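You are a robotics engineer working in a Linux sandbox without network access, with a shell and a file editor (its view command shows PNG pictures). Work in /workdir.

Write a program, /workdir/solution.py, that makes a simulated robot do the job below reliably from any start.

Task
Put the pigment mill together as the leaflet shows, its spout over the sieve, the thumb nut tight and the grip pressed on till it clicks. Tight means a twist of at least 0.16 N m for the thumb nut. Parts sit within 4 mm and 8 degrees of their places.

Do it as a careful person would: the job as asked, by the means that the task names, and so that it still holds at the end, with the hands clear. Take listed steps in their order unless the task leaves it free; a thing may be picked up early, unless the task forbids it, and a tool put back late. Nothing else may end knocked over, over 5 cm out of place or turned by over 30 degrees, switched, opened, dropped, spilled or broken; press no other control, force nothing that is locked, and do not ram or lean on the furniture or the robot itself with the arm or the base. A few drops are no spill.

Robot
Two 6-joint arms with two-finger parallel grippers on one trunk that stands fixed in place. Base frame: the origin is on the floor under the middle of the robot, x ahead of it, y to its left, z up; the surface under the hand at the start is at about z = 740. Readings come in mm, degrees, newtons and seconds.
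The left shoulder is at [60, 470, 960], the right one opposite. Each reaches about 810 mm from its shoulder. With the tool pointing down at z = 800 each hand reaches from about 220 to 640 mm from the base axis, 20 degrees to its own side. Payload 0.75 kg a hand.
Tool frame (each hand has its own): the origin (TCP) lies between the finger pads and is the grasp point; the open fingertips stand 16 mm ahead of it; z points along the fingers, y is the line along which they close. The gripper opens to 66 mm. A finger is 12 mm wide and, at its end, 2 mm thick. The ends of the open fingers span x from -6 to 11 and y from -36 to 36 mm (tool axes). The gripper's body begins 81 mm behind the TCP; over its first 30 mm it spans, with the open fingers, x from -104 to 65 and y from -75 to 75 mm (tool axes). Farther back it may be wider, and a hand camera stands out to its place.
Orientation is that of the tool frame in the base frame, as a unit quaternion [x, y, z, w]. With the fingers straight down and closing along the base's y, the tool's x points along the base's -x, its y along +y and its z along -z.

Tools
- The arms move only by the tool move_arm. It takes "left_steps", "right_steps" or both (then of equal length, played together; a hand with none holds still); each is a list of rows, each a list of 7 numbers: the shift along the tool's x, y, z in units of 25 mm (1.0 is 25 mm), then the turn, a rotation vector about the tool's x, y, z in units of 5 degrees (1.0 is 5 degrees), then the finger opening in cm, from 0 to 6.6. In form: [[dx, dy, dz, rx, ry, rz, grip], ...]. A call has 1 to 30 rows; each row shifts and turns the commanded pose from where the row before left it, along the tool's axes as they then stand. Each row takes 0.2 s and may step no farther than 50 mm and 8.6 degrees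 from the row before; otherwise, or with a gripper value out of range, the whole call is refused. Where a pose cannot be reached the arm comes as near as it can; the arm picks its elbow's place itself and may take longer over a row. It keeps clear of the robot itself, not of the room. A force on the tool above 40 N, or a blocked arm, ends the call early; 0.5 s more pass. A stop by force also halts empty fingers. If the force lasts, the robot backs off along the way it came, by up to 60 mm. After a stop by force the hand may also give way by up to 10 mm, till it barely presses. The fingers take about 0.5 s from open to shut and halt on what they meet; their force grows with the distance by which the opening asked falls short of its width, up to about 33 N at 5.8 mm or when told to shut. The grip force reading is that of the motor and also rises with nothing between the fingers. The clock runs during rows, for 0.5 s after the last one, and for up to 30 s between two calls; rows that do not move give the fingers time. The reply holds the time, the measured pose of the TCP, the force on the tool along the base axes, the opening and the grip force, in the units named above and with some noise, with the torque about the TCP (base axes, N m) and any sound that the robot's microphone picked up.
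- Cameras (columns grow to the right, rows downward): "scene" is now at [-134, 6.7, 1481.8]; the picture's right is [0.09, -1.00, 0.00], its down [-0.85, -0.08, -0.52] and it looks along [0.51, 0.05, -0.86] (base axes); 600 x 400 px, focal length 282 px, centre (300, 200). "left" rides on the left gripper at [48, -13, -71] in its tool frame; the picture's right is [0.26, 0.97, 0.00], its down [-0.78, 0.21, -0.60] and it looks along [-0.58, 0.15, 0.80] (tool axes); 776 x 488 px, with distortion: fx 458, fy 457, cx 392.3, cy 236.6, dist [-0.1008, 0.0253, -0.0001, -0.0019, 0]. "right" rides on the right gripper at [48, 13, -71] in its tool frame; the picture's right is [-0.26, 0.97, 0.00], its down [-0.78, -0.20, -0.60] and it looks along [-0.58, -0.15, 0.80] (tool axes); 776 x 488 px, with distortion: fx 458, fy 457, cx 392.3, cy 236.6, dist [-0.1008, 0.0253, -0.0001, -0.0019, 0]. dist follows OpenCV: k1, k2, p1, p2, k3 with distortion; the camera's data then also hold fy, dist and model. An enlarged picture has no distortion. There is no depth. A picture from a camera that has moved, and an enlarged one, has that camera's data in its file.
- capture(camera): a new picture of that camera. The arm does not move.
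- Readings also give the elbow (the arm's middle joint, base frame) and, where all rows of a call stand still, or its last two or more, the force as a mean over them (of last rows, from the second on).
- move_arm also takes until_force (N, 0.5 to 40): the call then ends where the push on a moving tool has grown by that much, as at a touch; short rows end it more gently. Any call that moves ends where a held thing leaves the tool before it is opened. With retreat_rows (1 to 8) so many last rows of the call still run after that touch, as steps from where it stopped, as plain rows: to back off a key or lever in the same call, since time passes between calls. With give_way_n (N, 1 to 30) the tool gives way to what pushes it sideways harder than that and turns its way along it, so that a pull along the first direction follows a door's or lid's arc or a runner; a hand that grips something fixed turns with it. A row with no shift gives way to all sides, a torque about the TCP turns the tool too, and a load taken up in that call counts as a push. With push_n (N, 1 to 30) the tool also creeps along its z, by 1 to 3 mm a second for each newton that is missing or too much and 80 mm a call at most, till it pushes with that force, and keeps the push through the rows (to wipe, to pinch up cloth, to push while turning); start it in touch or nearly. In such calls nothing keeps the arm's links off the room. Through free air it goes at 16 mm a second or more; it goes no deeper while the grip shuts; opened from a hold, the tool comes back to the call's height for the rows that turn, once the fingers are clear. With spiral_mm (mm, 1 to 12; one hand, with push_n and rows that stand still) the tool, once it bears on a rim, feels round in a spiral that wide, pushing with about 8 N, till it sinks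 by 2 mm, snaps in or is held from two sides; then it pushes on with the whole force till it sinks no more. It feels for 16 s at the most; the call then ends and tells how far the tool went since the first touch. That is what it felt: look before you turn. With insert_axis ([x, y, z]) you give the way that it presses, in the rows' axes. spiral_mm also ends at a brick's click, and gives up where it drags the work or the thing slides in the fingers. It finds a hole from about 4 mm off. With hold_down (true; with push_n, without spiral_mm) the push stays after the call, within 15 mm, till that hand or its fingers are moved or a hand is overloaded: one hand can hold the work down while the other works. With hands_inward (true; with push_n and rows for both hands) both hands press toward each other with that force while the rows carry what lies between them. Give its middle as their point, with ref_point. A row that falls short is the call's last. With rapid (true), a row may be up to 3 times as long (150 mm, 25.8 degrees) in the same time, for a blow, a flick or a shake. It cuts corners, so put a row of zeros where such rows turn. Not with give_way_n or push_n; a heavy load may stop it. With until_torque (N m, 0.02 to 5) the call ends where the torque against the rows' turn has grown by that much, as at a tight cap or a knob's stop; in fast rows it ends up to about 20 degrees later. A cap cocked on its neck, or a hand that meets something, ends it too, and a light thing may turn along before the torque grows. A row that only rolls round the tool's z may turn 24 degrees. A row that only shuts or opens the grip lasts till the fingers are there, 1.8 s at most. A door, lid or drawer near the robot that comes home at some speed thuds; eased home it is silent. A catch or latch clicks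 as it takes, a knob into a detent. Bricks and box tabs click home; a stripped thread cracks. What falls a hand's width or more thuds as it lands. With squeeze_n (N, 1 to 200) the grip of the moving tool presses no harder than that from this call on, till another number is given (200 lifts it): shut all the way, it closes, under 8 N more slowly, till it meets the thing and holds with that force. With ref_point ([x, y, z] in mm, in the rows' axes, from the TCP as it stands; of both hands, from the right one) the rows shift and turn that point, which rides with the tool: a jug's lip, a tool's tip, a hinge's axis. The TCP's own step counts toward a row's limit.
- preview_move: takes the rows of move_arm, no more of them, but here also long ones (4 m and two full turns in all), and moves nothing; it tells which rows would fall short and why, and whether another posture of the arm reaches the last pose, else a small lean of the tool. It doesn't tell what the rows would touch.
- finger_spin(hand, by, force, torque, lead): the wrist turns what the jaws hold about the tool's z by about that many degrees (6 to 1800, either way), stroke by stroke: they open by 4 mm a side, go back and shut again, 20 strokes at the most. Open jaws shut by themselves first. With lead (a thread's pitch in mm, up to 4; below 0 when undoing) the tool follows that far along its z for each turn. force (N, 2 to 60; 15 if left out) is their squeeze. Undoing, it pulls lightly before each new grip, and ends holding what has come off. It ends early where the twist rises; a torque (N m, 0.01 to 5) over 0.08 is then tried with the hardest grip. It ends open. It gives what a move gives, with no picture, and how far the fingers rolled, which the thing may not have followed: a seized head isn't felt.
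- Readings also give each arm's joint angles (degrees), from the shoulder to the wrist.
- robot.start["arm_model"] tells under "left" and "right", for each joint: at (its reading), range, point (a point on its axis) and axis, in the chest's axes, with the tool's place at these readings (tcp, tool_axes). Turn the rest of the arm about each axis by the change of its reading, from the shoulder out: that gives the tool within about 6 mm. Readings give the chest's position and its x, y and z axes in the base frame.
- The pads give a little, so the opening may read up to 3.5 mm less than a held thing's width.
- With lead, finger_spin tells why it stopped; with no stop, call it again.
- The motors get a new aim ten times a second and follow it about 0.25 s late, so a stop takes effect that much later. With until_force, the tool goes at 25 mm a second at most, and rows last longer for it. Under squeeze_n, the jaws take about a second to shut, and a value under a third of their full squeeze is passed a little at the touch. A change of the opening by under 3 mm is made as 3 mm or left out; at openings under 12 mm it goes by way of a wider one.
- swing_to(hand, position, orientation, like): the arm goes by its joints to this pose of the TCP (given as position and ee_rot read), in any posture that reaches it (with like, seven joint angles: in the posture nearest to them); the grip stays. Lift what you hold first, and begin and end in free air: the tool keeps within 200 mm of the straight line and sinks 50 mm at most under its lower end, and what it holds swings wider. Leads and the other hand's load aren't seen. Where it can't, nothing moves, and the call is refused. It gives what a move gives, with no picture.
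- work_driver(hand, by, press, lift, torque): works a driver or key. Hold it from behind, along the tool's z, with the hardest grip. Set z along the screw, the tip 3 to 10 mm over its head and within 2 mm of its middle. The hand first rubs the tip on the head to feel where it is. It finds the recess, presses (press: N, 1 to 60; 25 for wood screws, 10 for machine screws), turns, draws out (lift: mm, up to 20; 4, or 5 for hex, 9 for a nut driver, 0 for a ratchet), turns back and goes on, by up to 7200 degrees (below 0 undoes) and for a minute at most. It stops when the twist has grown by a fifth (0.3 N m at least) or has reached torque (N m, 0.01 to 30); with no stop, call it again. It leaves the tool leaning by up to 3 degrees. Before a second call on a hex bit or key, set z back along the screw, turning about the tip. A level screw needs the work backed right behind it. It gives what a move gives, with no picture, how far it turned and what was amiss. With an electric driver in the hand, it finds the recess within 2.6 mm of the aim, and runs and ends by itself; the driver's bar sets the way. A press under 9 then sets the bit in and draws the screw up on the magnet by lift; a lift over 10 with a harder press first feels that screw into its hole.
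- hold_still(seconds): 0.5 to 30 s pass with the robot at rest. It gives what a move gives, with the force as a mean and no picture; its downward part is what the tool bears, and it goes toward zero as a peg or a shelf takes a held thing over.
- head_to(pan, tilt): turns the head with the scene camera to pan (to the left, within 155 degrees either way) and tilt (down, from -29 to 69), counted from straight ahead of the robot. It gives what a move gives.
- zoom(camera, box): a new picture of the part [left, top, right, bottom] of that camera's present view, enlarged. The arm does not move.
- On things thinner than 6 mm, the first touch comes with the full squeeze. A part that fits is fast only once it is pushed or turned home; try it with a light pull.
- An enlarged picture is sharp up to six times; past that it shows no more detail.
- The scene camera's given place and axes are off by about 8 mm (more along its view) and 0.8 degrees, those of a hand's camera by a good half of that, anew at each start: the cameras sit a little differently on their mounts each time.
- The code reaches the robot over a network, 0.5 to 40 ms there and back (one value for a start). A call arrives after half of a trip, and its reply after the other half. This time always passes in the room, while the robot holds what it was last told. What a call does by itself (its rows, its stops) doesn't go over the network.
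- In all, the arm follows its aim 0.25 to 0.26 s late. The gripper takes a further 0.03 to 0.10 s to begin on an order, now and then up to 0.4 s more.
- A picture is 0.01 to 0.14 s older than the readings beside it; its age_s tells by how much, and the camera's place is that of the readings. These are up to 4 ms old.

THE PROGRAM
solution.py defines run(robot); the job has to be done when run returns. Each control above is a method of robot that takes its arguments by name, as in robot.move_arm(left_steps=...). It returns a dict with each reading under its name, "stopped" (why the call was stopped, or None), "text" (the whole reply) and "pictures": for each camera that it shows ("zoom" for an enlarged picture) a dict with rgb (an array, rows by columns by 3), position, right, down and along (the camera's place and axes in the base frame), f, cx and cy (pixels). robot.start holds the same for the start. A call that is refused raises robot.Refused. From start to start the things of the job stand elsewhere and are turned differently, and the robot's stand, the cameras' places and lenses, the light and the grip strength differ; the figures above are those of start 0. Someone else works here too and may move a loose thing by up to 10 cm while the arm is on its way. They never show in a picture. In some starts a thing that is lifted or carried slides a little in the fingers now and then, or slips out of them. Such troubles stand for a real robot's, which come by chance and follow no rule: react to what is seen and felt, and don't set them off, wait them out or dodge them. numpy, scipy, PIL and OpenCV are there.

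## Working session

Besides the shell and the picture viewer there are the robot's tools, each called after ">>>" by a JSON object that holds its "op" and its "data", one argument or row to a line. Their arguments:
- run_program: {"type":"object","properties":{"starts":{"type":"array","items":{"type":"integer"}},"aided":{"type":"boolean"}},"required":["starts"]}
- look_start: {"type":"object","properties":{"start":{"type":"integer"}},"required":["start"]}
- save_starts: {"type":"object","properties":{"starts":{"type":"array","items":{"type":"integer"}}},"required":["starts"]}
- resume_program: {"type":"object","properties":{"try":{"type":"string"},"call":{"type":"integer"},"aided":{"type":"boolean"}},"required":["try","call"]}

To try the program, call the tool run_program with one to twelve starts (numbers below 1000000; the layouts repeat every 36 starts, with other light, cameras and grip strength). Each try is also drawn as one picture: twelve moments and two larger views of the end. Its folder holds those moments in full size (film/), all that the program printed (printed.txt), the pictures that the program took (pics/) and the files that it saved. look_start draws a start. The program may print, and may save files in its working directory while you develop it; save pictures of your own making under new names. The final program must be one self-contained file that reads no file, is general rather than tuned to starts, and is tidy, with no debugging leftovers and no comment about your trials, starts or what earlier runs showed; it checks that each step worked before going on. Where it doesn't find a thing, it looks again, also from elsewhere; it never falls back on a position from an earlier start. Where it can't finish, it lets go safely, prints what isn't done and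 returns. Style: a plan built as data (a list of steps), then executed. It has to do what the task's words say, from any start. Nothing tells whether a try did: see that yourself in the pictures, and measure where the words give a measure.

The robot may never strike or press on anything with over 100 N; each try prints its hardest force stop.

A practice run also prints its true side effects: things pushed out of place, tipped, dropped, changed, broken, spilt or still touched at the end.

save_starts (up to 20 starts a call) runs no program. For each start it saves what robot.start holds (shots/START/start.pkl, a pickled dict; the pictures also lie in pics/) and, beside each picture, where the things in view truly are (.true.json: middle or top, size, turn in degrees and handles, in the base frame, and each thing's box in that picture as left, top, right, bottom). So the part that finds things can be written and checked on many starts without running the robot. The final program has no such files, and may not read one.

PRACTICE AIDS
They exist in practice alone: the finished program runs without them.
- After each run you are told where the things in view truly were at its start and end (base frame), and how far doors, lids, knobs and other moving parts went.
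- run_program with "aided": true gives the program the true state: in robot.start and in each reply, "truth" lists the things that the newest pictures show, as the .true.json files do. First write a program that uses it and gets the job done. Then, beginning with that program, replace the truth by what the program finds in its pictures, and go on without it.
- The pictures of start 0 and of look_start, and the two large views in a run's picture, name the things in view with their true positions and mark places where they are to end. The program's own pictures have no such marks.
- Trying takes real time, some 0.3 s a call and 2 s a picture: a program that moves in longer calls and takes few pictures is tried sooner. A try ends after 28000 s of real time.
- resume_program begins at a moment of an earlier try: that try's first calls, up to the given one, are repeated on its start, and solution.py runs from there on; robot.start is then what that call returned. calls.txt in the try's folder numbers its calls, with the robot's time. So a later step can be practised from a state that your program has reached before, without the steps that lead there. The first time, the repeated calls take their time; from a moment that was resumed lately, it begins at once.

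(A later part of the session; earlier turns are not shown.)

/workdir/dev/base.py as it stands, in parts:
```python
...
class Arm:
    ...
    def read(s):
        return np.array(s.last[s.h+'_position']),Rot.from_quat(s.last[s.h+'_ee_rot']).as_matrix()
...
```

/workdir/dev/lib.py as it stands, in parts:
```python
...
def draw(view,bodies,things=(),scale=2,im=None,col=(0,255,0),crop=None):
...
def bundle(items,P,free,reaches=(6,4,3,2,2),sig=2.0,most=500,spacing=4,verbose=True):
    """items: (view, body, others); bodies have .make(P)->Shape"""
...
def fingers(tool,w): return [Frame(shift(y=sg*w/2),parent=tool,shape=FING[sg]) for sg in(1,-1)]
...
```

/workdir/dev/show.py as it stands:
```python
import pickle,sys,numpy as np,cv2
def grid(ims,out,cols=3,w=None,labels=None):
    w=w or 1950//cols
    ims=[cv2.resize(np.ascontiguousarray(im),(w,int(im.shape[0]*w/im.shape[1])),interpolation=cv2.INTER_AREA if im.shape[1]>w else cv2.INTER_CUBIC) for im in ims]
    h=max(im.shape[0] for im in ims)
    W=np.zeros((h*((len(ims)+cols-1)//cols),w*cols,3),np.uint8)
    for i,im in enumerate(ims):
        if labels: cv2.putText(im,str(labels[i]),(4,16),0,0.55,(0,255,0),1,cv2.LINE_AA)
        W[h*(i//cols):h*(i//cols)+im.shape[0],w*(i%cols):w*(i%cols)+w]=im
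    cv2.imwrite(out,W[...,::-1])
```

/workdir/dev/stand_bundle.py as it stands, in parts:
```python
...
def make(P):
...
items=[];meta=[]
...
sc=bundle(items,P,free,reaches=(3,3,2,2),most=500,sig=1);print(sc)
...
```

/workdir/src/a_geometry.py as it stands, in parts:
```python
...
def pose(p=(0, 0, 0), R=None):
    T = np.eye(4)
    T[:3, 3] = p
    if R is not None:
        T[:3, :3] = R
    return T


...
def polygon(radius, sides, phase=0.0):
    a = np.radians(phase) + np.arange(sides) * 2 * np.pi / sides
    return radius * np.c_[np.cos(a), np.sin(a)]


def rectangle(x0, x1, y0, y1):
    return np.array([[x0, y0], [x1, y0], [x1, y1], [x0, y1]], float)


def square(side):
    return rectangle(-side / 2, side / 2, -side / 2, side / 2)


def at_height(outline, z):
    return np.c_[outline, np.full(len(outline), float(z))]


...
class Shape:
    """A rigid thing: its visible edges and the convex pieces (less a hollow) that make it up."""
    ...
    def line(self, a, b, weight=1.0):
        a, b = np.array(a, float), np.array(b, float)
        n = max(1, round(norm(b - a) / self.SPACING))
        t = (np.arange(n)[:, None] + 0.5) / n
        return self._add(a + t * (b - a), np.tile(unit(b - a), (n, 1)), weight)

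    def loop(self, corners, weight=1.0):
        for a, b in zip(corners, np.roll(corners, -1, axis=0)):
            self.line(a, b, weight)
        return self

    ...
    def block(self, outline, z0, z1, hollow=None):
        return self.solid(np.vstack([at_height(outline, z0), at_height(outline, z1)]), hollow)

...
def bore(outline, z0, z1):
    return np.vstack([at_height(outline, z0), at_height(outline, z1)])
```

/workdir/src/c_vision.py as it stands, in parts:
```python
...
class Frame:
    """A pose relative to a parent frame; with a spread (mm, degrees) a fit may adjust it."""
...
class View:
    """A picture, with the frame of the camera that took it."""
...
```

```bash
cd /workdir && cat dev/lib.py && cat dev/parts_bundle.py && cat solution.py
```

```text
import glob,pickle,sys,os,time
import numpy as np
np.set_printoptions(precision=2,suppress=True,linewidth=170)
for _f in sorted(glob.glob('/workdir/src/*.py')):
    exec(compile(open(_f).read(),_f,'exec'),globals())
sys.path.insert(0,'/workdir/dev')
from show import grid
def draw(view,bodies,things=(),scale=2,im=None,col=(0,255,0),crop=None):
    if im is None: im=cv2.resize(np.ascontiguousarray(view.rgb),None,fx=scale,fy=scale,interpolation=cv2.INTER_CUBIC)
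    allp=[]
    for b in bodies:
        _,px,n,w=outline(view,b,things,spacing=4,most=1500)
        allp.append(px)
        for p in px: cv2.circle(im,tuple(np.round(((p+.5)*scale-.5)*8).astype(int).tolist()),6,col,-1,cv2.LINE_AA,3)
    if crop is not None and len(np.vstack(allp)):
        P=np.vstack(allp); c=(P.min(0)+P.max(0))/2; h=(P.max(0)-P.min(0)).max()/2+crop
        im=cv2.getRectSubPix(im,(int(2*h*scale),int(2*h*scale)),tuple((c*scale).tolist()))
    return im
from scipy.spatial import cKDTree
def bundle(items,P,free,reaches=(6,4,3,2,2),sig=2.0,most=500,spacing=4,verbose=True):
    """items: (view, body, others); bodies have .make(P)->Shape"""
    loose=[]
    for v,b,o in items:
        for f in v.frame.chain()+b.chain():
            if f.spread is not None and f not in loose: loose.append(f)
    n=6*len(loose); m=len(free); P0=dict(P)
    stiff=np.r_[np.concatenate([f.spread for f in loose]+[[]]),np.full(m,sig)]**-2.
    for reach in reaches:
        cache={}
        def shp(mk,k=None):
            if (mk,k) not in cache: cache[mk,k]=mk(P if k is None else {**P,k:P[k]+0.1})
            return cache[mk,k]
        for v,b,o in items:
            for x in [b,*o]:
                if hasattr(x,'make'): x.shape=shp(x.make)
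        terms=[]
        for v,b,o in items:
            own,px,nm,w=outline(v,b,o,spacing,most)
            if len(own)<4: terms.append(None); continue
            pts=apply(b.world,own)
            slope=np.stack([((v.pixels(pts+0.01*d)-px)*nm).sum(1) for d in np.eye(3)],1)*100
            idx=[];cols=[]
            for i,f in enumerate(loose):
                sg=(f in b.chain())-(f in v.frame.chain())
                if sg:
                    ax=np.eye(3) if f.parent is None else f.parent.world[:3,:3]
                    cols.append(sg*np.c_[slope@ax,np.radians(np.cross(pts-f.world[:3,3],slope))@ax]); idx+=range(6*i,6*i+6)
            if hasattr(b,'make'):
                eye=apply(inv(b.world),v.frame.world[:3,3])
                E0,T0,_=b.shape.edges(eye); t0=T0[cKDTree(E0).query(own)[1]]
                for j,k in enumerate(free):
                    E,T,_=shp(b.make,k).edges(eye)
                    if E.shape==E0.shape and np.allclose(E,E0): continue
                    dd,ii=cKDTree(np.c_[E,T*3]).query(np.c_[own,t0*3])
                    d=E[ii]-own; d-=T[ii]*(d*T[ii]).sum(1)[:,None]
                    # curvature correction for circles
                    d=np.where((dd<0.6)[:,None],d,0)
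                    cols.append(((d@b.world[:3,:3].T)*slope).sum(1)[:,None]/0.1); idx.append(n+j)
            terms.append((np.array(idx),np.hstack(cols),w,*edge_peaks(v,px,nm,reach)))
        drift=np.r_[np.concatenate([gap(f.expected,f.T) for f in loose]+[[]]),[P[k]-P0[k] for k in free]]
        step=np.zeros(n+m)
        for width in np.geomspace(0.6*reach,max(0.2*reach,0.55),7):
            H,g,sc=np.diag(stiff),-stiff*drift,[]
            for t in terms:
                if t is None: sc.append(0); continue
                idx,J,w,pl,st=t
                miss=pl-(J@step[idx])[:,None]; pull=st**2*np.exp(-.5*(miss/width)**2)
                tr=w[:,None]*pull/(pull.sum(1,keepdims=True)+.15)/(1+width**2)
                H[np.ix_(idx,idx)]+=J.T@(J*tr.sum(1)[:,None]); g[idx]+=J.T@(tr*pl).sum(1)
                sc.append((st*np.exp(-.5*miss**2)).max(1)@w/w.sum())
            step=np.linalg.solve(H,g)
        sd=np.sqrt(np.diag(inv(H)))
        for i,f in enumerate(loose): f.T=nudge(f.T,step[6*i:6*i+6]); f.doubt=sd[6*i:6*i+6]
        for j,k in enumerate(free): P[k]+=step[n+j]
    if verbose: print('score',np.mean(sc).round(3),np.min(sc).round(2),' '.join(f'{k}={P[k]:.2f}({sd[n+j]:.2f})' for j,k in enumerate(free)))
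    for v,b,o in items:
        if hasattr(b,'make'): b.shape=b.make(P)
    return np.array(sc)
def toolpose(r,h): return pose(r[h+'_position'],Rotation.from_quat(r[h+'_ee_rot']).as_matrix())
MO=pickle.load(open('/workdir/dev/mount.pkl','rb'))
def _finger(sg):
    s=Shape(); V=lambda x,y,z:np.array([x,sg*y,z])
    A,B,C,Dd=V(7.1,0,16),V(-2.8,0,16),V(17.1,5.1,-35),V(-21.2,5.1,-35)
    A2,B2,C2,D2=V(7.1,1.75,16),V(-2.8,1.75,16),V(17.1,24.5,-35),V(-21.2,24.5,-35)
    s.line(A,B).line(B,Dd).line(A2,A2+(C2-A2)*0.8).line(A,A2).solid([A,B,C,Dd,A2,B2,C2,D2])
    s.solid([V(x,y,z) for x,z in((16,-28),(23,-40),(23,-62),(-28,-62),(-20,-28)) for y in(5,33)])
    s.slack=-0.6
    return s
FING={1:_finger(1),-1:_finger(-1)}
def fingers(tool,w): return [Frame(shift(y=sg*w/2),parent=tool,shape=FING[sg]) for sg in(1,-1)]
def calib(D,h):
    cam=Frame(MO[h],(4,.35)); pairs=[]
    for d in D:
        if d['cam']==h and d['tag']=='finger' and d['read'][h+'_width']>10:
            v=View(d['pic'],cam); fs=fingers(None,d['read'][h+'_width'])
            if not pairs:
                o=[outline(v,b,fs) for b in fs]; px,n,w=[np.concatenate([x[i] for x in o]) for i in(1,2,3)]
                sc,sh=best_shifts(slide(v,px,n,w,60,4),4,1)[0]
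                c=v.pixels(np.array([0,0,5.])); v.frame.T[:3,3]+=(v.ray(c)-v.ray(c+sh))*90
            pairs+=[(v,f) for f in fs]
    sc=fit(pairs,reaches=(30,20,12,8,4,2,2))
    assert min(s for s,n in sc)>0.6,sc
    return cam.T
def aim(v,tool,b,others,reach=100):
    _,px,n,w=outline(v,b,others)
    sc,sh=best_shifts(slide(v,px,n,w,reach,4),4,1)[0]
    c=px.mean(0); R=turn_onto(v.ray(c+sh),v.ray(c)); e=v.frame.world[:3,3]
    tool.T=pose(e)@R@pose(-e)@tool.T
def handview(d,mount,spread=(10,3)):
    h=d['cam']; tool=Frame(camera_pose(d['pic'])@inv(MO[h]),spread)
    return View(d['pic'],Frame(mount,parent=tool)),tool,fingers(tool,d['read'][h+'_width'])
def stand_shape():
    P=dict(px=54.5,py0=-134.7,py1=54.6,pe=10.4,ph=11.8,ry=-88.3,ro=31.1,ri=26.05,rh=17.2,cr=34,ch=23,colr=19.25,fr=32,f0=65.8,f1=69.8,sq=16,s1=97,s2=100,sq2=12,sr=3.68,t0=164.5,t1=167,tr=2.7,bh=6,bx=56.25,by0=-136.6,by1=56.3,bw=10.1,bl=25.1,bm=25.1,rx=0)
    src=open('/workdir/dev/stand_bundle.py').read(); ns=dict(globals()); exec(src[src.index('def make'):src.index('items=[]')],ns)
    return ns['make'](P)
import base
from scipy.optimize import least_squares
def armfit(X,h):
    """X: (q, true tool pose)"""
    def model(p,q): return pose(*base.fk(h,q+p[:6]))@nudge(np.eye(4),p[6:12])
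    def res(p): return np.r_[np.ravel([gap(model(p,q),T)/[.4,.4,.4,.1,.1,.1] for q,T in X]),p/np.r_[[3]*6,[1.5]*3,[.2]*3]]
    o=least_squares(res,np.zeros(12),loss='soft_l1',f_scale=2); r=o.fun[:-12].reshape(-1,6)*[.4,.4,.4,.1,.1,.1]
    return (lambda q:model(o.x,q)),o.x,r
exec(open('/workdir/dev/lib.py').read())
def cup(P):
    s=Shape().lathe([(P['r0'],0),(P['r'],P['c']),(P['r'],P['h'])],[0,.5,1],hollow=bore(polygon(P['ri'],20),P['f'],50))
    return s.circle(P['ri'],P['h']).circle(P['ri'],P['f'],weight=.3)
def sieve(P):
    s=Shape().lathe([(P['rs'],0),(P['rs'],P['z1']),(P['r'],P['z1']),(P['r'],P['h'])],[1,0,1,1],hollow=bore(polygon(P['ri'],20),P['f'],50))
    return s.circle(P['ri'],P['h']).circle(P['ri'],P['f'])
def pan(P):
    n=16; O=polygon(P['r'],n,P['ph']); I=polygon(P['ri'],n,P['ph']); s=Shape()
    for ring,zs,w in((O,(0,P['h']),P['wo']),(I,(P['f'],P['h']),P['wi'])):
        pts=[p for p in ring if not(p[0]>0 and abs(p[1])<w)]
        def cut(a,b,y): return a+(b-a)*(y-a[1])/(b[1]-a[1])
        k=[i for i,p in enumerate(ring) if not(p[0]>0 and abs(p[1])<w)]
        pts=[cut(ring[k[0]-1],ring[k[0]],w)]+pts+[cut(ring[k[-1]],ring[(k[-1]+1)%n],-w)]
        for z in zs:
            for a,b in zip(pts,pts[1:]): s.line((*a,z),(*b,z))
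            for a in(pts[0],pts[-1]):
                zz=z if z<10 else P['hs']
                s.line((*a,zz),(P['xe'],a[1],zz))
    for sy in(1,-1):
        s.block(rectangle(48,P['xe'],sy*P['wi'],sy*P['wo']),0,P['hs'])
        s.line((P['xe'],sy*P['wo'],0),(P['xe'],sy*P['wo'],P['hs'])).line((P['xe'],sy*P['wi'],P['f']),(P['xe'],sy*P['wi'],P['hs']))
    s.line((P['xe'],-P['wo'],0),(P['xe'],P['wo'],0)).line((P['xe'],-P['wi'],P['f']),(P['xe'],P['wi'],P['f']))
    s.block(rectangle(48,P['xe'],-P['wi'],P['wi']),0,P['f'])
    s.block(O,0,P['h'],hollow=bore(I,P['f'],50))
    return s.loop(at_height(square(P['sq']),P['f']))
def grey(P):
    return Shape().lathe([(P['r'],0),(P['r'],P['h'])],[1,1]).loop(at_height(square(P['sq']),P['h']))
def red(P):
    return Shape().lathe([(P['r'],0),(P['r'],P['h'])],[1,1]).prism(square(P['b']),P['h'],P['hb']).loop(at_height(square(P['sq']),P['hb']))
def collar(P):
    return Shape().lathe([(P['r'],0),(P['r'],P['h'])],[1,1]).circle(P['ri'],P['h'])
def nut(P):
    return Shape().prism(polygon(P['r'],12,P['ph']),P['z0'],P['h'],sides=.5).circle(P['ri'],P['h'])
def grip(P):
    return Shape().lathe([(P['r0'],0),(P['r1'],P['z1']),(P['r2'],P['z2']),(P['r3'],P['z3']),(P['r4'],P['h'])],[1,0,0,.3,.6])
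def crank(P):
    s=Shape().prism(square(P['fo']),P['f0'],P['f1'],hollow=bore(square(P['fi']),-9,30)).loop(at_height(square(P['fi']),P['f1'])).loop(at_height(square(P['fi']),P['f0']))
    s.prism(rectangle(P['xe'],-P['fo']/2,-P['w'],P['w']),P['b0'],P['b1'])
    s.prism(rectangle(P['fo']/2,P['cx']-12,-P['w2'],P['w2']),P['b0'],P['b1'],sides=0,top=.5,foot=.5)
    s.lathe([(P['cr'],P['c0']),(P['cr'],P['c1']),(P['cr2'],P['c2'])],[1,.5,0],centre=(P['cx'],0))
    return s.lathe([(P['pr'],P['b1']),(P['pr'],P['p1']),(P['pr2'],P['p2'])],[0,0,1],centre=(P['px'],0))
M={'china cup':(cup,dict(r0=24,c=1,r=25,h=34,ri=22,f=3),(0,0,17)),
'brass sieve':(sieve,dict(rs=20,z1=6,r=26,h=20,ri=22.5,f=7),(0,0,10)),
'copper pan':(pan,dict(r=52,ri=49,ph=0,h=23,f=3,wo=15,wi=12.5,xe=78,hs=20,sq=17),(13,0,11.5)),
'grey bed stone':(grey,dict(r=28,h=32,sq=17),(0,0,16)),
'red runner stone':(red,dict(r=28,h=24,b=24,hb=34,sq=10),(0,0,17)),
'brass collar':(collar,dict(r=16,h=14,ri=4.4),(0,0,7)),
'thumb nut':(nut,dict(r=15.3,ph=0,z0=3,h=17,ri=4),(0,0,8.5)),
'wooden grip':(grip,dict(r0=10,r1=11,z1=24,r2=13.5,z2=32,r3=13,z3=45,r4=8,h=50),(0,0,25)),
'crank arm':(crank,dict(fo=38,fi=26,f0=0,f1=12,xe=-88,w=8,w2=7,b0=0,b1=10,cx=39,cr=16,c0=0,c1=16,cr2=10,c2=19,pr=3.5,p1=33,pr2=2,p2=36,px=-80),(-17,0,18))}
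skip={('005_start15','china cup'),('005_start15','brass collar'),('005_start15','thumb nut'),('005_start15','wooden grip'),('005_start18','china cup'),('005_start18','red runner stone'),('005_start18','wooden grip')}
runs={r:pickle.load(open(f'dev/{r}.pkl','rb')) for r in('004_start13','005_start15','005_start18')}
ims=[]
for name in (sys.argv[1:] or M):
    make,P,mid=M[name]; items=[]; bs=[]
    for run,dd in runs.items():
        if (run,name) in skip: continue
        t=dd['T'][name]
        if name=='wooden grip': T=pose(t['centre'])@rz(t['yaw']+float(os.environ.get('GY',-163)))@ry(t['tilt'])@pose(-np.array(mid)); sp=(3,3,2,5,5,8)
        else: T=pose(t['centre'])@rz(t['yaw'])@pose(-np.array(mid)); T[2,3]=t['foot_top_z'][0]; sp=(2,2,.3,.1,.1,2)
        b=Frame(T,sp,shape=make(P)); b.make=make; bs.append(b)
        for d in dd['D']:
            if d['tag']==name and d['cam']!='scene':
                tool=Frame(d['tool'],(1.0,.2)); v=View(d['pic'],Frame(d['mount'],parent=tool)); fs=fingers(tool,66)
                items.append((v,b,fs))
    if name=='wooden grip':
        best=[]
        for y in range(0,360,10):
            b=bs[0]; T0=b.expected; b.T=pose(dd0:=runs['004_start13']['T'][name]['centre'])@rz(y)@ry(84)@pose(-np.array(mid))
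            best.append((sum(best_shifts(slide(v,*outline(v,b,fs)[1:],8,2),2,1)[0][0] for v,_,fs in items),y,b.T))
        s,y,T=max(best,key=lambda x:x[0]); b.T=T;b.expected=T; print(y)
    bundle(items,P,[],reaches=(16,12,8),verbose=False)
    bundle(items,P,list(P),reaches=(10,8,6,4),verbose=False,sig=3)
    print(name,len(items),end=' '); sc=bundle(items,P,list(P),reaches=(4,3,2,2),sig=2)
    ims+=[draw(items[i][0],[items[i][1]],items[i][2],scale=3,crop=8) for i in ((1,-1) if len(sys.argv)<2 else (0,1,2,3,-2,-1))]
grid(ims,'m.png',5 if len(sys.argv)<2 else 3)
import numpy as np, pickle, time
from scipy.spatial.transform import Rotation as Rot
def Rz(d): return Rot.from_euler('z',d,degrees=True).as_matrix()
def Ry(d): return Rot.from_euler('y',d,degrees=True).as_matrix()
def Rx(d): return Rot.from_euler('x',d,degrees=True).as_matrix()
DOWN=np.diag([-1.,1,-1])
def toolR(az,tilt,roll=0): return Rz(az)@Ry(-tilt)@DOWN@Rz(roll)
L1,L2,L3,OFF=305.85,300.,199.7,11.227
LO=np.array([-175,-104,2,-175,-105,-175.]);HI=np.array([175,70,178,175,126,175.])
def fk(h,q):
    s=-1 if h=='left' else 1
    S=np.array([60,-470.*s,960])
    A=Rz(s*q[0]); E=S+A@Ry(q[1]+OFF)@[0,0,L1]
    F=A@Ry(q[1]+q[2]); W=E+F@[0,0,L2]
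    R=F@Rz(s*q[3])@Ry(q[4])@Rz(s*q[5])
    return W+R[:,2]*L3,R
def ik(h,p,R,like=None):
    s=-1 if h=='left' else 1
    S=np.array([60,-470.*s,960]); w=p-R[:,2]*L3-S
    d=np.linalg.norm(w)
    if d>L1+L2-1: return None
    az=np.degrees(np.arctan2(w[1],w[0])); el=np.degrees(np.arctan2(np.hypot(w[0],w[1]),w[2]))
    a=np.degrees(np.arccos((L1**2+d*d-L2**2)/(2*L1*d))); b=np.degrees(np.arccos((L2**2+d*d-L1**2)/(2*L2*d)))
    q1=el-a-OFF; q2=el+b-q1
    M=(Rz(az)@Ry(q1+q2)).T@R
    e=Rot.from_matrix(M).as_euler('ZYZ',degrees=True)
    wr=lambda x:(x+180)%360-180
    c=[np.array([s*az,q1,q2,s*e[0],e[1],s*e[2]]),np.array([s*az,q1,q2,wr(s*e[0]+180),-e[1],wr(s*e[2]+180)])]
    if like is None: return c[0]
    return min(c,key=lambda q:np.abs(q-like).sum())
def q6(r,h): return np.delete(np.array(r[h+'_joint angles']),2)
class Arm:
    def __init__(s,robot,h):
        s.r=robot;s.h=h;s.last=robot.start
        s.p,s.R=s.read(); s.g=6.6; s.q=q6(s.last,h); s.log=[]
    def read(s):
        return np.array(s.last[s.h+'_position']),Rot.from_quat(s.last[s.h+'_ee_rot']).as_matrix()
    def send(s,poses,g=None,hold=0,**kw):
        g=s.g if g is None else g
        rows=[]
        for p,R in poses:
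            rows.append([float(x) for x in (*(s.R.T@(p-s.p)/25),*(Rot.from_matrix(s.R.T@R).as_rotvec(degrees=True)/5),g)])
            s.p,s.R=p,R
        rows+=[[0,0,0,0,0,0,g]]*hold
        for i in range(0,len(rows),30):
            s.last=s.r.move_arm(**{s.h+'_steps':rows[i:i+30]},**kw)
        s.g=g; s.q=ik(s.h,s.p,s.R,s.q)
        return s.last
    def go(s,p,R=None,g=None,step=40,ast=8,hold=0,**kw):
        p=np.array(p,float); R=s.R if R is None else R
        rv=Rot.from_matrix(s.R.T@R).as_rotvec()
        n=max(1,int(np.ceil(np.linalg.norm(p-s.p)/step)),int(np.ceil(np.degrees(np.linalg.norm(rv))/ast)))
        P=[(s.p+(p-s.p)*i/n,s.R@Rot.from_rotvec(rv*i/n).as_matrix()) for i in range(1,n+1)]
        if any(ik(s.h,*x) is None for x in P): print('unreachable',p); return None
        return s.send(P,g,hold,**kw)
def project(p,P):
    d=np.array(P)-p['position']
    return p['cx']+p['f']*d@p['right']/(d@p['along']), p['cy']+p['f']*d@p['down']/(d@p['along'])
def run(robot):
    rng=np.random.default_rng(2)
    T={t['name']:t for t in robot.start['truth']}
    L,Rr=Arm(robot,'left'),Arm(robot,'right')
    L.go([300,430,1060],DOWN); r=Rr.go([300,-430,1060],DOWN)
    D=[]; log=open('log.txt','w')
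    def P(*a): print(*a,file=log)
    def snap(cam,tag,box=None,A=None):
        r=robot.capture(camera=cam) if box is None else robot.zoom(camera=cam,box=box)
        p=list(r['pictures'].values())[0]
        rr=A.last if A else r
        D.append(dict(tag=tag,cam=cam,pic=p,read={k:v for k,v in rr.items() if k not in('pictures','truth')},cmd=(A.p,A.R,A.q) if A else None))
        return p
    c0=np.array(T['crank arm']['centre'])+[-65,253,0]
    robot.head_to(pan=np.degrees(np.arctan2(c0[1],c0[0]+130)),tilt=50)
    p=snap('scene','scene')
    u,v=project(p,[c0[0],c0[1],820]); snap('scene','stand',[u-54,v-36,u+54,v+36])
    for n,t in T.items():
        if n in ('mill leaflet','blue work t-shirt','mill work board','mill stand'): continue
        u,v=project(p,t['centre']); snap('scene',n,[u-48,v-32,u+48,v+32])
    for A in (L,Rr):
        s=1 if A is L else -1
        az0=np.degrees(np.arctan2(c0[1]-470*s,c0[0]-60))
        k=0
        while k<12:
            az=az0+rng.uniform(-45,45); tilt=rng.uniform(-15,45); roll=0
            R=toolR(az,tilt,roll)
            look=R@np.array([-0.58,0.15*s,0.8]); tgt=np.array([c0[0],c0[1]+10,810])
            p=tgt-look*rng.uniform(130,230)
            if p[2]<850 or (p[2]<960 and np.hypot(p[0]-c0[0],p[1]-c0[1]-41)<80): continue
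            q=ik(A.h,p,R,A.q)
            if q is None or (q<LO+5).any() or (q>HI-5).any() or q[2]<20: continue
            if A.go(p,R,hold=4) is None: continue
            k+=1
            snap(A.h,'stand',A=A)
        A.go([300,430*s,1060],DOWN)
        A.go([400,330*s,1000],DOWN)
        for g in (6.6,4,1.5):
            A.go(A.p,g=g,hold=5); snap(A.h,'finger',A=A)
        A.go(A.p,g=6.6,hold=3)
        for n in (['copper pan','grey bed stone','red runner stone','brass collar'] if A is L else ['china cup','brass sieve','crank arm','thumb nut','wooden grip']):
            c=np.array(T[n]['centre']); az0=np.degrees(np.arctan2(c[1]-470*s,c[0]-60))
            for az,tilt in ((0,-25),(-70,-5),(70,-5),(25,32),(-25,32)):
                R=toolR(az0+az,tilt); look=R@np.array([-0.54,0.13*s,0.83])
                p=c-look*(90 if n in('copper pan','crank arm') else 40); p[2]=max(p[2],812)
                q=ik(A.h,p,R,A.q)
                if q is None or (q<LO+5).any() or (q>HI-5).any() or q[2]<20 or np.hypot(p[0]-c0[0],p[1]-c0[1]-41)<150 or p[1]>c0[1]+380: continue
                if A.go(p,R,hold=4) is None: continue
                snap(A.h,n,A=A)
            A.go([min(A.p[0],400),A.p[1],A.p[2]+80],toolR(az0,0))
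        A.go([300,430*s,1060],DOWN)
    pickle.dump(dict(D=D,T=T),open('data.pkl','wb'))
    A=L; np.set_printoptions(precision=2,suppress=True,linewidth=200)
    def st(tag): P(tag,A.last['t'],'lag',A.q-q6(A.last,A.h),'dp',A.read()[0]-A.p,'F',A.last['left_force'],A.last['left_ft_torque'],A.last['stopped'])
    A.go([c0[0]-110,c0[1]+60,900],toolR(-45,25),g=0); st('go')
    for t in (.5,.5,2,5,10): A.last=robot.hold_still(seconds=t); st('hold')
    for d in [-2]*4+[2]*8: A.go(A.p+[0,0,d]); st(f'z{d}')
    P(robot.preview_move(left_steps=[[0,0,0,0,0,0,0]])['text'])
    P(robot.preview_move(left_steps=[[0,0,20,0,0,0,0]])['text'])
    A.go([A.p[0],A.p[1],800]); st('low')
    p0=A.p.copy()
    A.go(A.p+[0,0,-60],step=3,until_force=6); st('touch'); P(A.last['text'])
    A.last=robot.hold_still(seconds=1); st('hold'); P(A.read()[0])
    A.go(A.p+[0,0,40]); st('up40'); P(A.read()[0])
    A.last=robot.hold_still(seconds=1); st('hold')
```

View /workdir/start0/pics/000_scene.png

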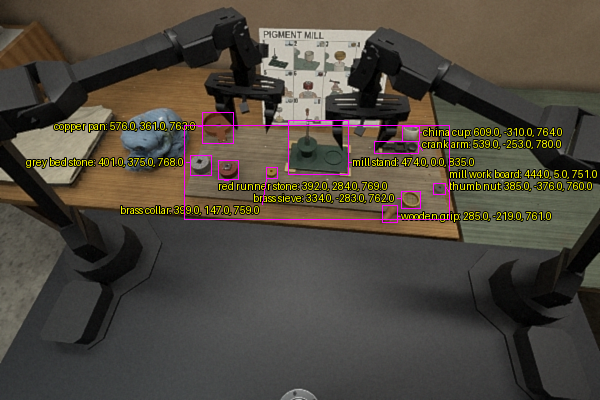

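View /workdir/leaf.png

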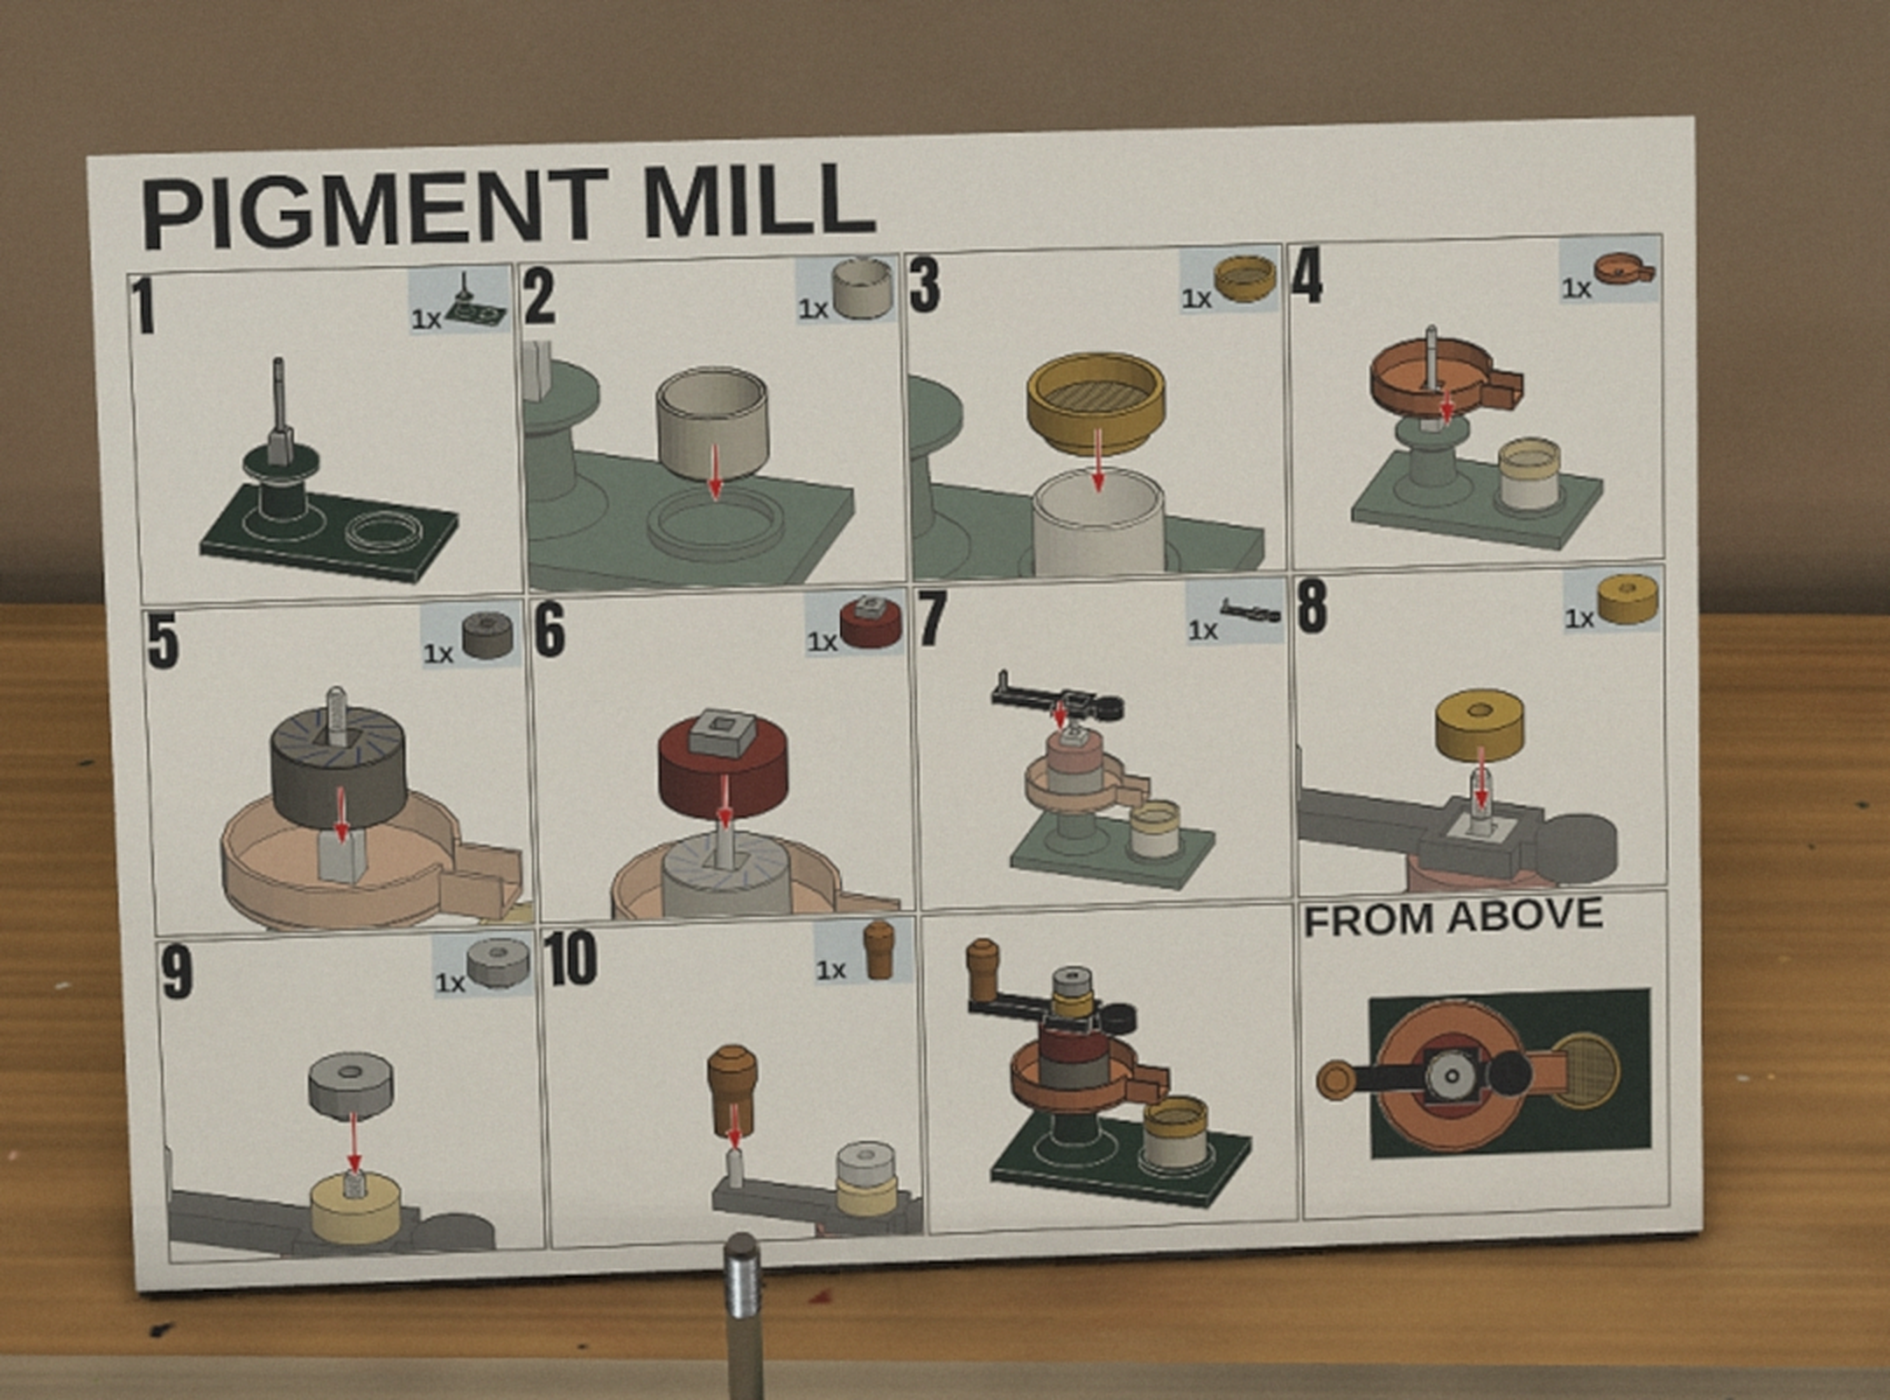

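View /workdir/m.png

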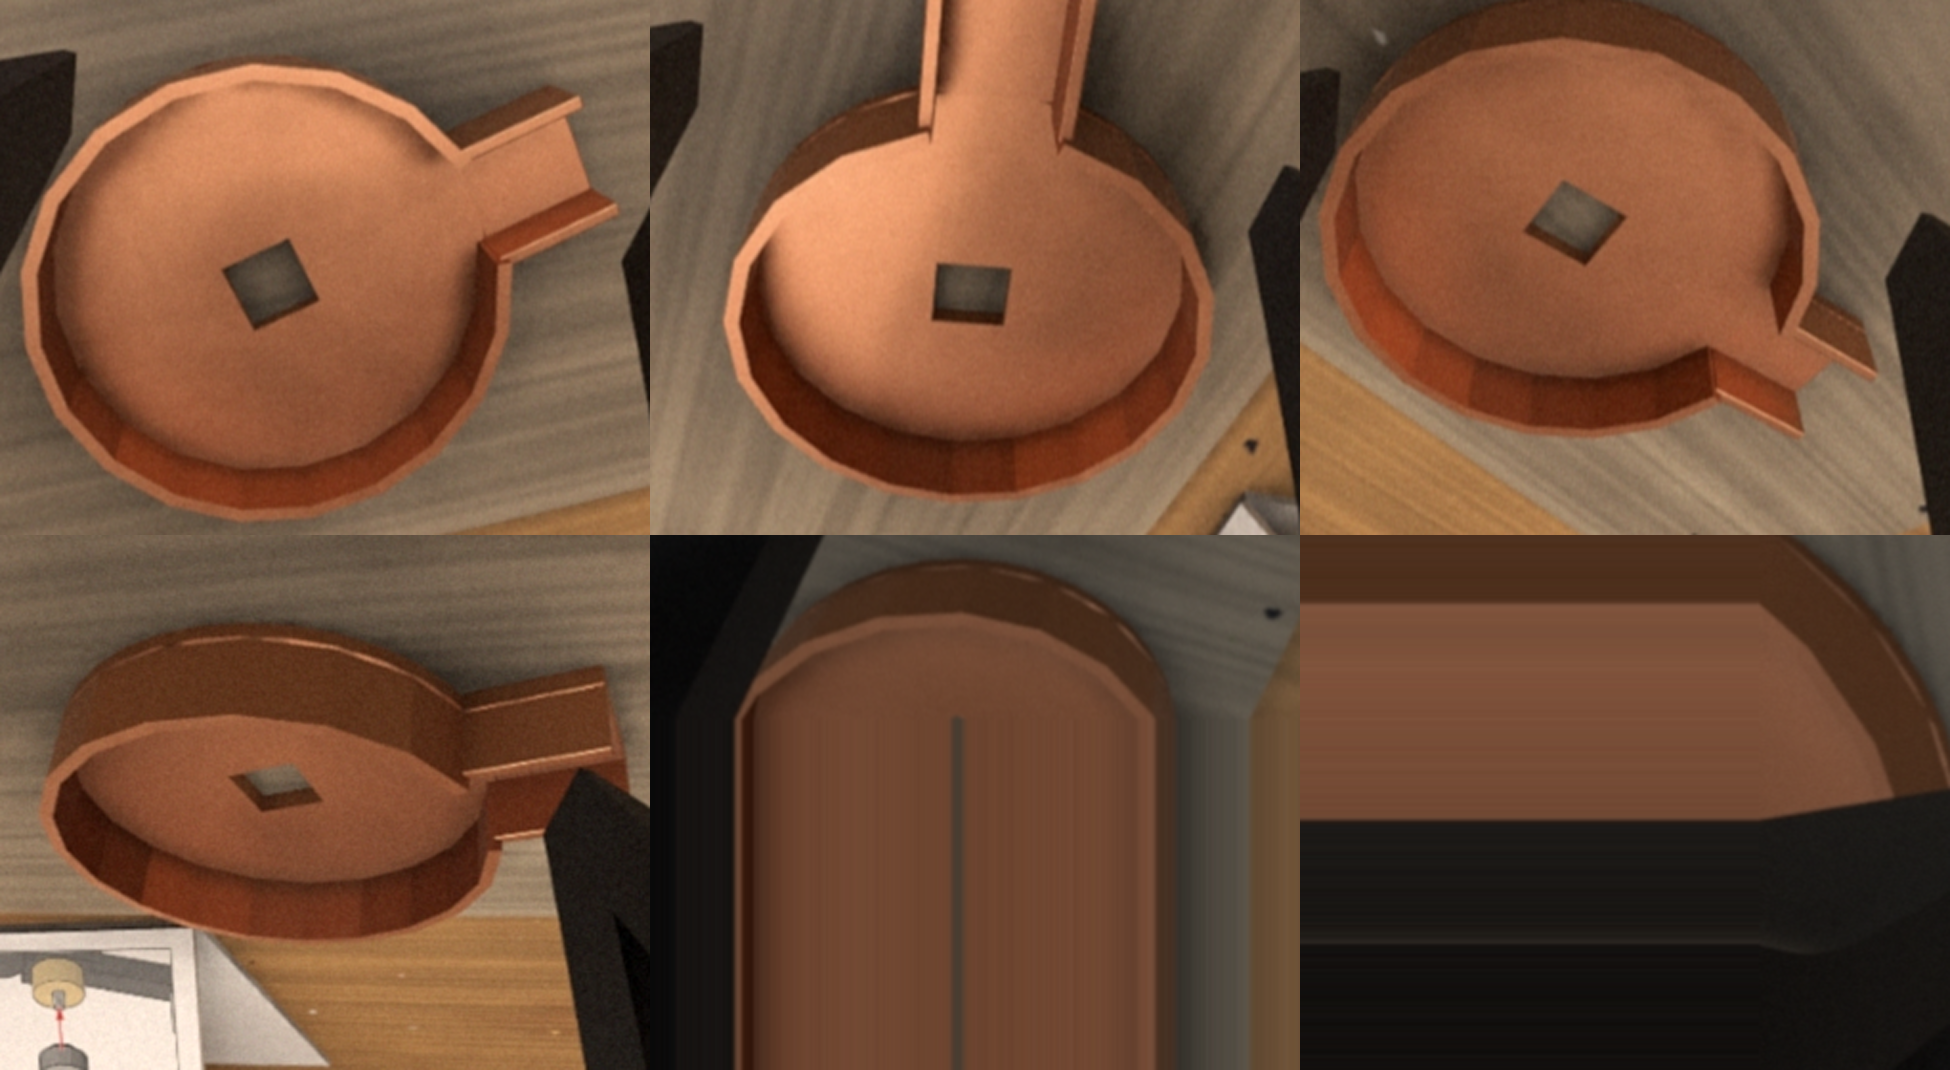

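```bash
cd /workdir && cat > dev/pan_bundle.py <<'EOF'
exec(open('/workdir/dev/lib.py').read())
def mk(n):
  def pan(P):
    O=polygon(P['r'],n,180+180/n); I=polygon(P['ri'],n,180+180/n); s=Shape()
    for ring,zs in((O,(P['h'],)),(I,(P['f'],P['h']))):
        for a,b in zip(ring,np.roll(ring,-1,0)):
            m=(a+b)/2
            if m[0]>0 and abs(m[1])<14: continue
            for z in zs: s.line((*a,z),(*b,z))
    for a in np.arange(30,331,5):
        f=lambda a:(P['rf']*np.cos(np.radians(a)),P['rf']*np.sin(np.radians(a)),0)
        if a<330: s.line(f(a),f(a+5))
    for sy in(1,-1):
        s.block(rectangle(48,P['xe'],sy*P['wi'],sy*P['wo']),0,P['hs'])
        s.line((P['xe'],sy*P['wo'],0),(P['xe'],sy*P['wo'],P['hs'])).line((P['xe'],sy*P['wi'],P['f']),(P['xe'],sy*P['wi'],P['hs']))
        for w,z in((P['wo'],0),(P['wo'],P['hs']),(P['wi'],P['hs']),(P['wi'],P['fs'])): s.line((52,sy*w,z),(P['xe'],sy*w,z))
    s.line((P['xe'],-P['wo'],0),(P['xe'],P['wo'],0)).line((P['xe'],-P['wi'],P['fs']),(P['xe'],P['wi'],P['fs']))
    s.block(rectangle(48,P['xe'],-P['wi'],P['wi']),0,P['fs'])
    s.block(O,0,P['h'],hollow=bore(I,P['f'],50))
    return s.loop(at_height(square(P['sq']),P['f']))
  return pan
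dd=pickle.load(open('dev/004_start13.pkl','rb')); name='copper pan'; t=dd['T'][name]; print(t)
best=None
for n in (16,17,18,19,20,22,24):
    P=dict(r=53,ri=50,rf=52,h=23,f=4,fs=4,wo=15,wi=12.5,xe=78,hs=20,sq=17); make=mk(n)
    T=pose(t['centre'])@rz(t['yaw'])@pose(-np.array((13,0,11.5))); T[2,3]=t['foot_top_z'][0]
    b=Frame(T,(3,3,.3,.1,.1,3),shape=make(P)); b.make=make; items=[]
    for d in dd['D']:
        if d['tag']==name and d['cam']!='scene':
            tool=Frame(d['tool'],(1.0,.2)); v=View(d['pic'],Frame(d['mount'],parent=tool)); items.append((v,b,fingers(tool,66)))
    bundle(items,P,[],reaches=(20,16,12,8),verbose=False)
    bundle(items,P,list(P),reaches=(10,8,6,4),verbose=False,sig=1.5)
    print(n,len(items),end=' '); sc=bundle(items,P,list(P),reaches=(4,3,2,2),sig=1.5)
    if best is None or sc.mean()>best[0]: best=(sc.mean(),[draw(i[0],[i[1]],i[2],scale=3,crop=8) for i in items])
grid(best[1],'m.png',2)
EOF
python3 dev/pan_bundle.py
```

```text
{'name': 'copper pan', 'centre': [507.0, 254.0, 763.0], 'size': [130.0, 104.0, 23.0], 'yaw': 105.0, 'tilt': 0, 'foot_top_z': [752.0, 775.0]}
16 4 score 0.592 0.5 r=52.68(0.15) ri=51.90(0.12) rf=51.14(0.12) h=22.08(0.13) f=4.57(0.13) fs=4.45(0.18) wo=14.57(0.06) wi=11.86(0.05) xe=77.39(0.17) hs=18.58(0.14) sq=16.78(0.14)
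17 4 score 0.599 0.55 r=52.15(0.16) ri=52.20(0.16) rf=51.40(0.17) h=21.96(0.13) f=4.13(0.13) fs=4.53(0.18) wo=14.62(0.07) wi=11.90(0.06) xe=77.43(0.24) hs=18.59(0.14) sq=16.91(0.15)
18 4 score 0.628 0.49 r=52.29(0.16) ri=52.28(0.16) rf=51.46(0.17) h=22.55(0.13) f=2.86(0.14) fs=4.84(0.18) wo=14.43(0.07) wi=11.73(0.06) xe=77.80(0.24) hs=18.81(0.14) sq=14.15(0.19)
19 4 score 0.572 0.51 r=51.91(0.16) ri=52.05(0.16) rf=51.26(0.17) h=22.11(0.13) f=3.56(0.13) fs=4.50(0.17) wo=14.60(0.07) wi=11.86(0.06) xe=77.56(0.24) hs=18.59(0.14) sq=14.45(0.19)
20 4 score 0.572 0.48 r=51.95(0.16) ri=52.14(0.16) rf=51.35(0.17) h=22.09(0.13) f=3.53(0.13) fs=4.50(0.17) wo=14.57(0.07) wi=11.83(0.06) xe=77.47(0.24) hs=18.56(0.14) sq=14.94(0.20)
22 4 score 0.602 0.53 r=51.85(0.16) ri=51.96(0.16) rf=51.27(0.17) h=22.14(0.13) f=3.63(0.13) fs=4.58(0.17) wo=14.60(0.07) wi=11.86(0.06) xe=77.68(0.24) hs=18.63(0.14) sq=14.50(0.19)
24 4 score 0.62 0.54 r=51.84(0.16) ri=51.95(0.16) rf=51.47(0.17) h=21.93(0.13) f=3.40(0.13) fs=4.57(0.17) wo=14.58(0.07) wi=11.84(0.06) xe=77.57(0.24) hs=18.57(0.14) sq=14.59(0.20)
```

```bash
cd /workdir && sed -i "s/I=polygon(P\['ri'\],n,180+180\/n)/I=polygon(P['r']-3,n,180+180\/n)/; s/r=53,ri=50,rf=52,h=23,f=4,fs=4,wo=15,wi=12.5,xe=78,hs=20,sq=17/r=52.3,rf=51.5,h=22.3,f=4.5,fs=4.5,wo=14.6,wi=11.9,xe=77.6,hs=18.6,sq=17/; s/reaches=(10,8,6,4),verbose=False,sig=1.5/reaches=(6,4),verbose=False,sig=.5/" dev/pan_bundle.py && python3 dev/pan_bundle.py
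```

```text
{'name': 'copper pan', 'centre': [507.0, 254.0, 763.0], 'size': [130.0, 104.0, 23.0], 'yaw': 105.0, 'tilt': 0, 'foot_top_z': [752.0, 775.0]}
16 4 score 0.702 0.68 r=52.50(0.15) rf=51.84(0.17) h=22.29(0.13) f=4.46(0.13) fs=4.53(0.17) wo=14.47(0.07) wi=11.75(0.06) xe=77.95(0.24) hs=18.69(0.14) sq=16.76(0.12)
17 4 score 0.714 0.69 r=52.40(0.15) rf=51.87(0.17) h=22.26(0.13) f=4.41(0.14) fs=4.57(0.17) wo=14.46(0.07) wi=11.74(0.06) xe=77.99(0.24) hs=18.73(0.14) sq=16.76(0.12)
18 4 score 0.736 0.71 r=52.27(0.15) rf=51.74(0.17) h=22.34(0.13) f=4.55(0.13) fs=4.57(0.17) wo=14.45(0.07) wi=11.74(0.06) xe=77.84(0.24) hs=18.70(0.14) sq=16.73(0.12)
19 4 score 0.691 0.67 r=52.31(0.15) rf=51.90(0.17) h=22.29(0.13) f=4.43(0.14) fs=4.55(0.17) wo=14.51(0.07) wi=11.75(0.06) xe=78.04(0.24) hs=18.72(0.14) sq=16.78(0.12)
20 4 score 0.685 0.66 r=52.26(0.15) rf=51.88(0.17) h=22.31(0.13) f=4.47(0.13) fs=4.56(0.17) wo=14.47(0.07) wi=11.75(0.06) xe=78.01(0.24) hs=18.73(0.14) sq=16.77(0.12)
22 4 score 0.743 0.72 r=52.12(0.15) rf=51.84(0.17) h=22.26(0.13) f=4.42(0.13) fs=4.53(0.18) wo=14.46(0.07) wi=11.74(0.06) xe=77.91(0.24) hs=18.68(0.14) sq=16.75(0.12)
24 4 score 0.764 0.74 r=52.02(0.15) rf=51.79(0.17) h=22.27(0.13) f=4.45(0.13) fs=4.56(0.17) wo=14.44(0.07) wi=11.73(0.06) xe=77.87(0.24) hs=18.72(0.14) sq=16.74(0.12)
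```

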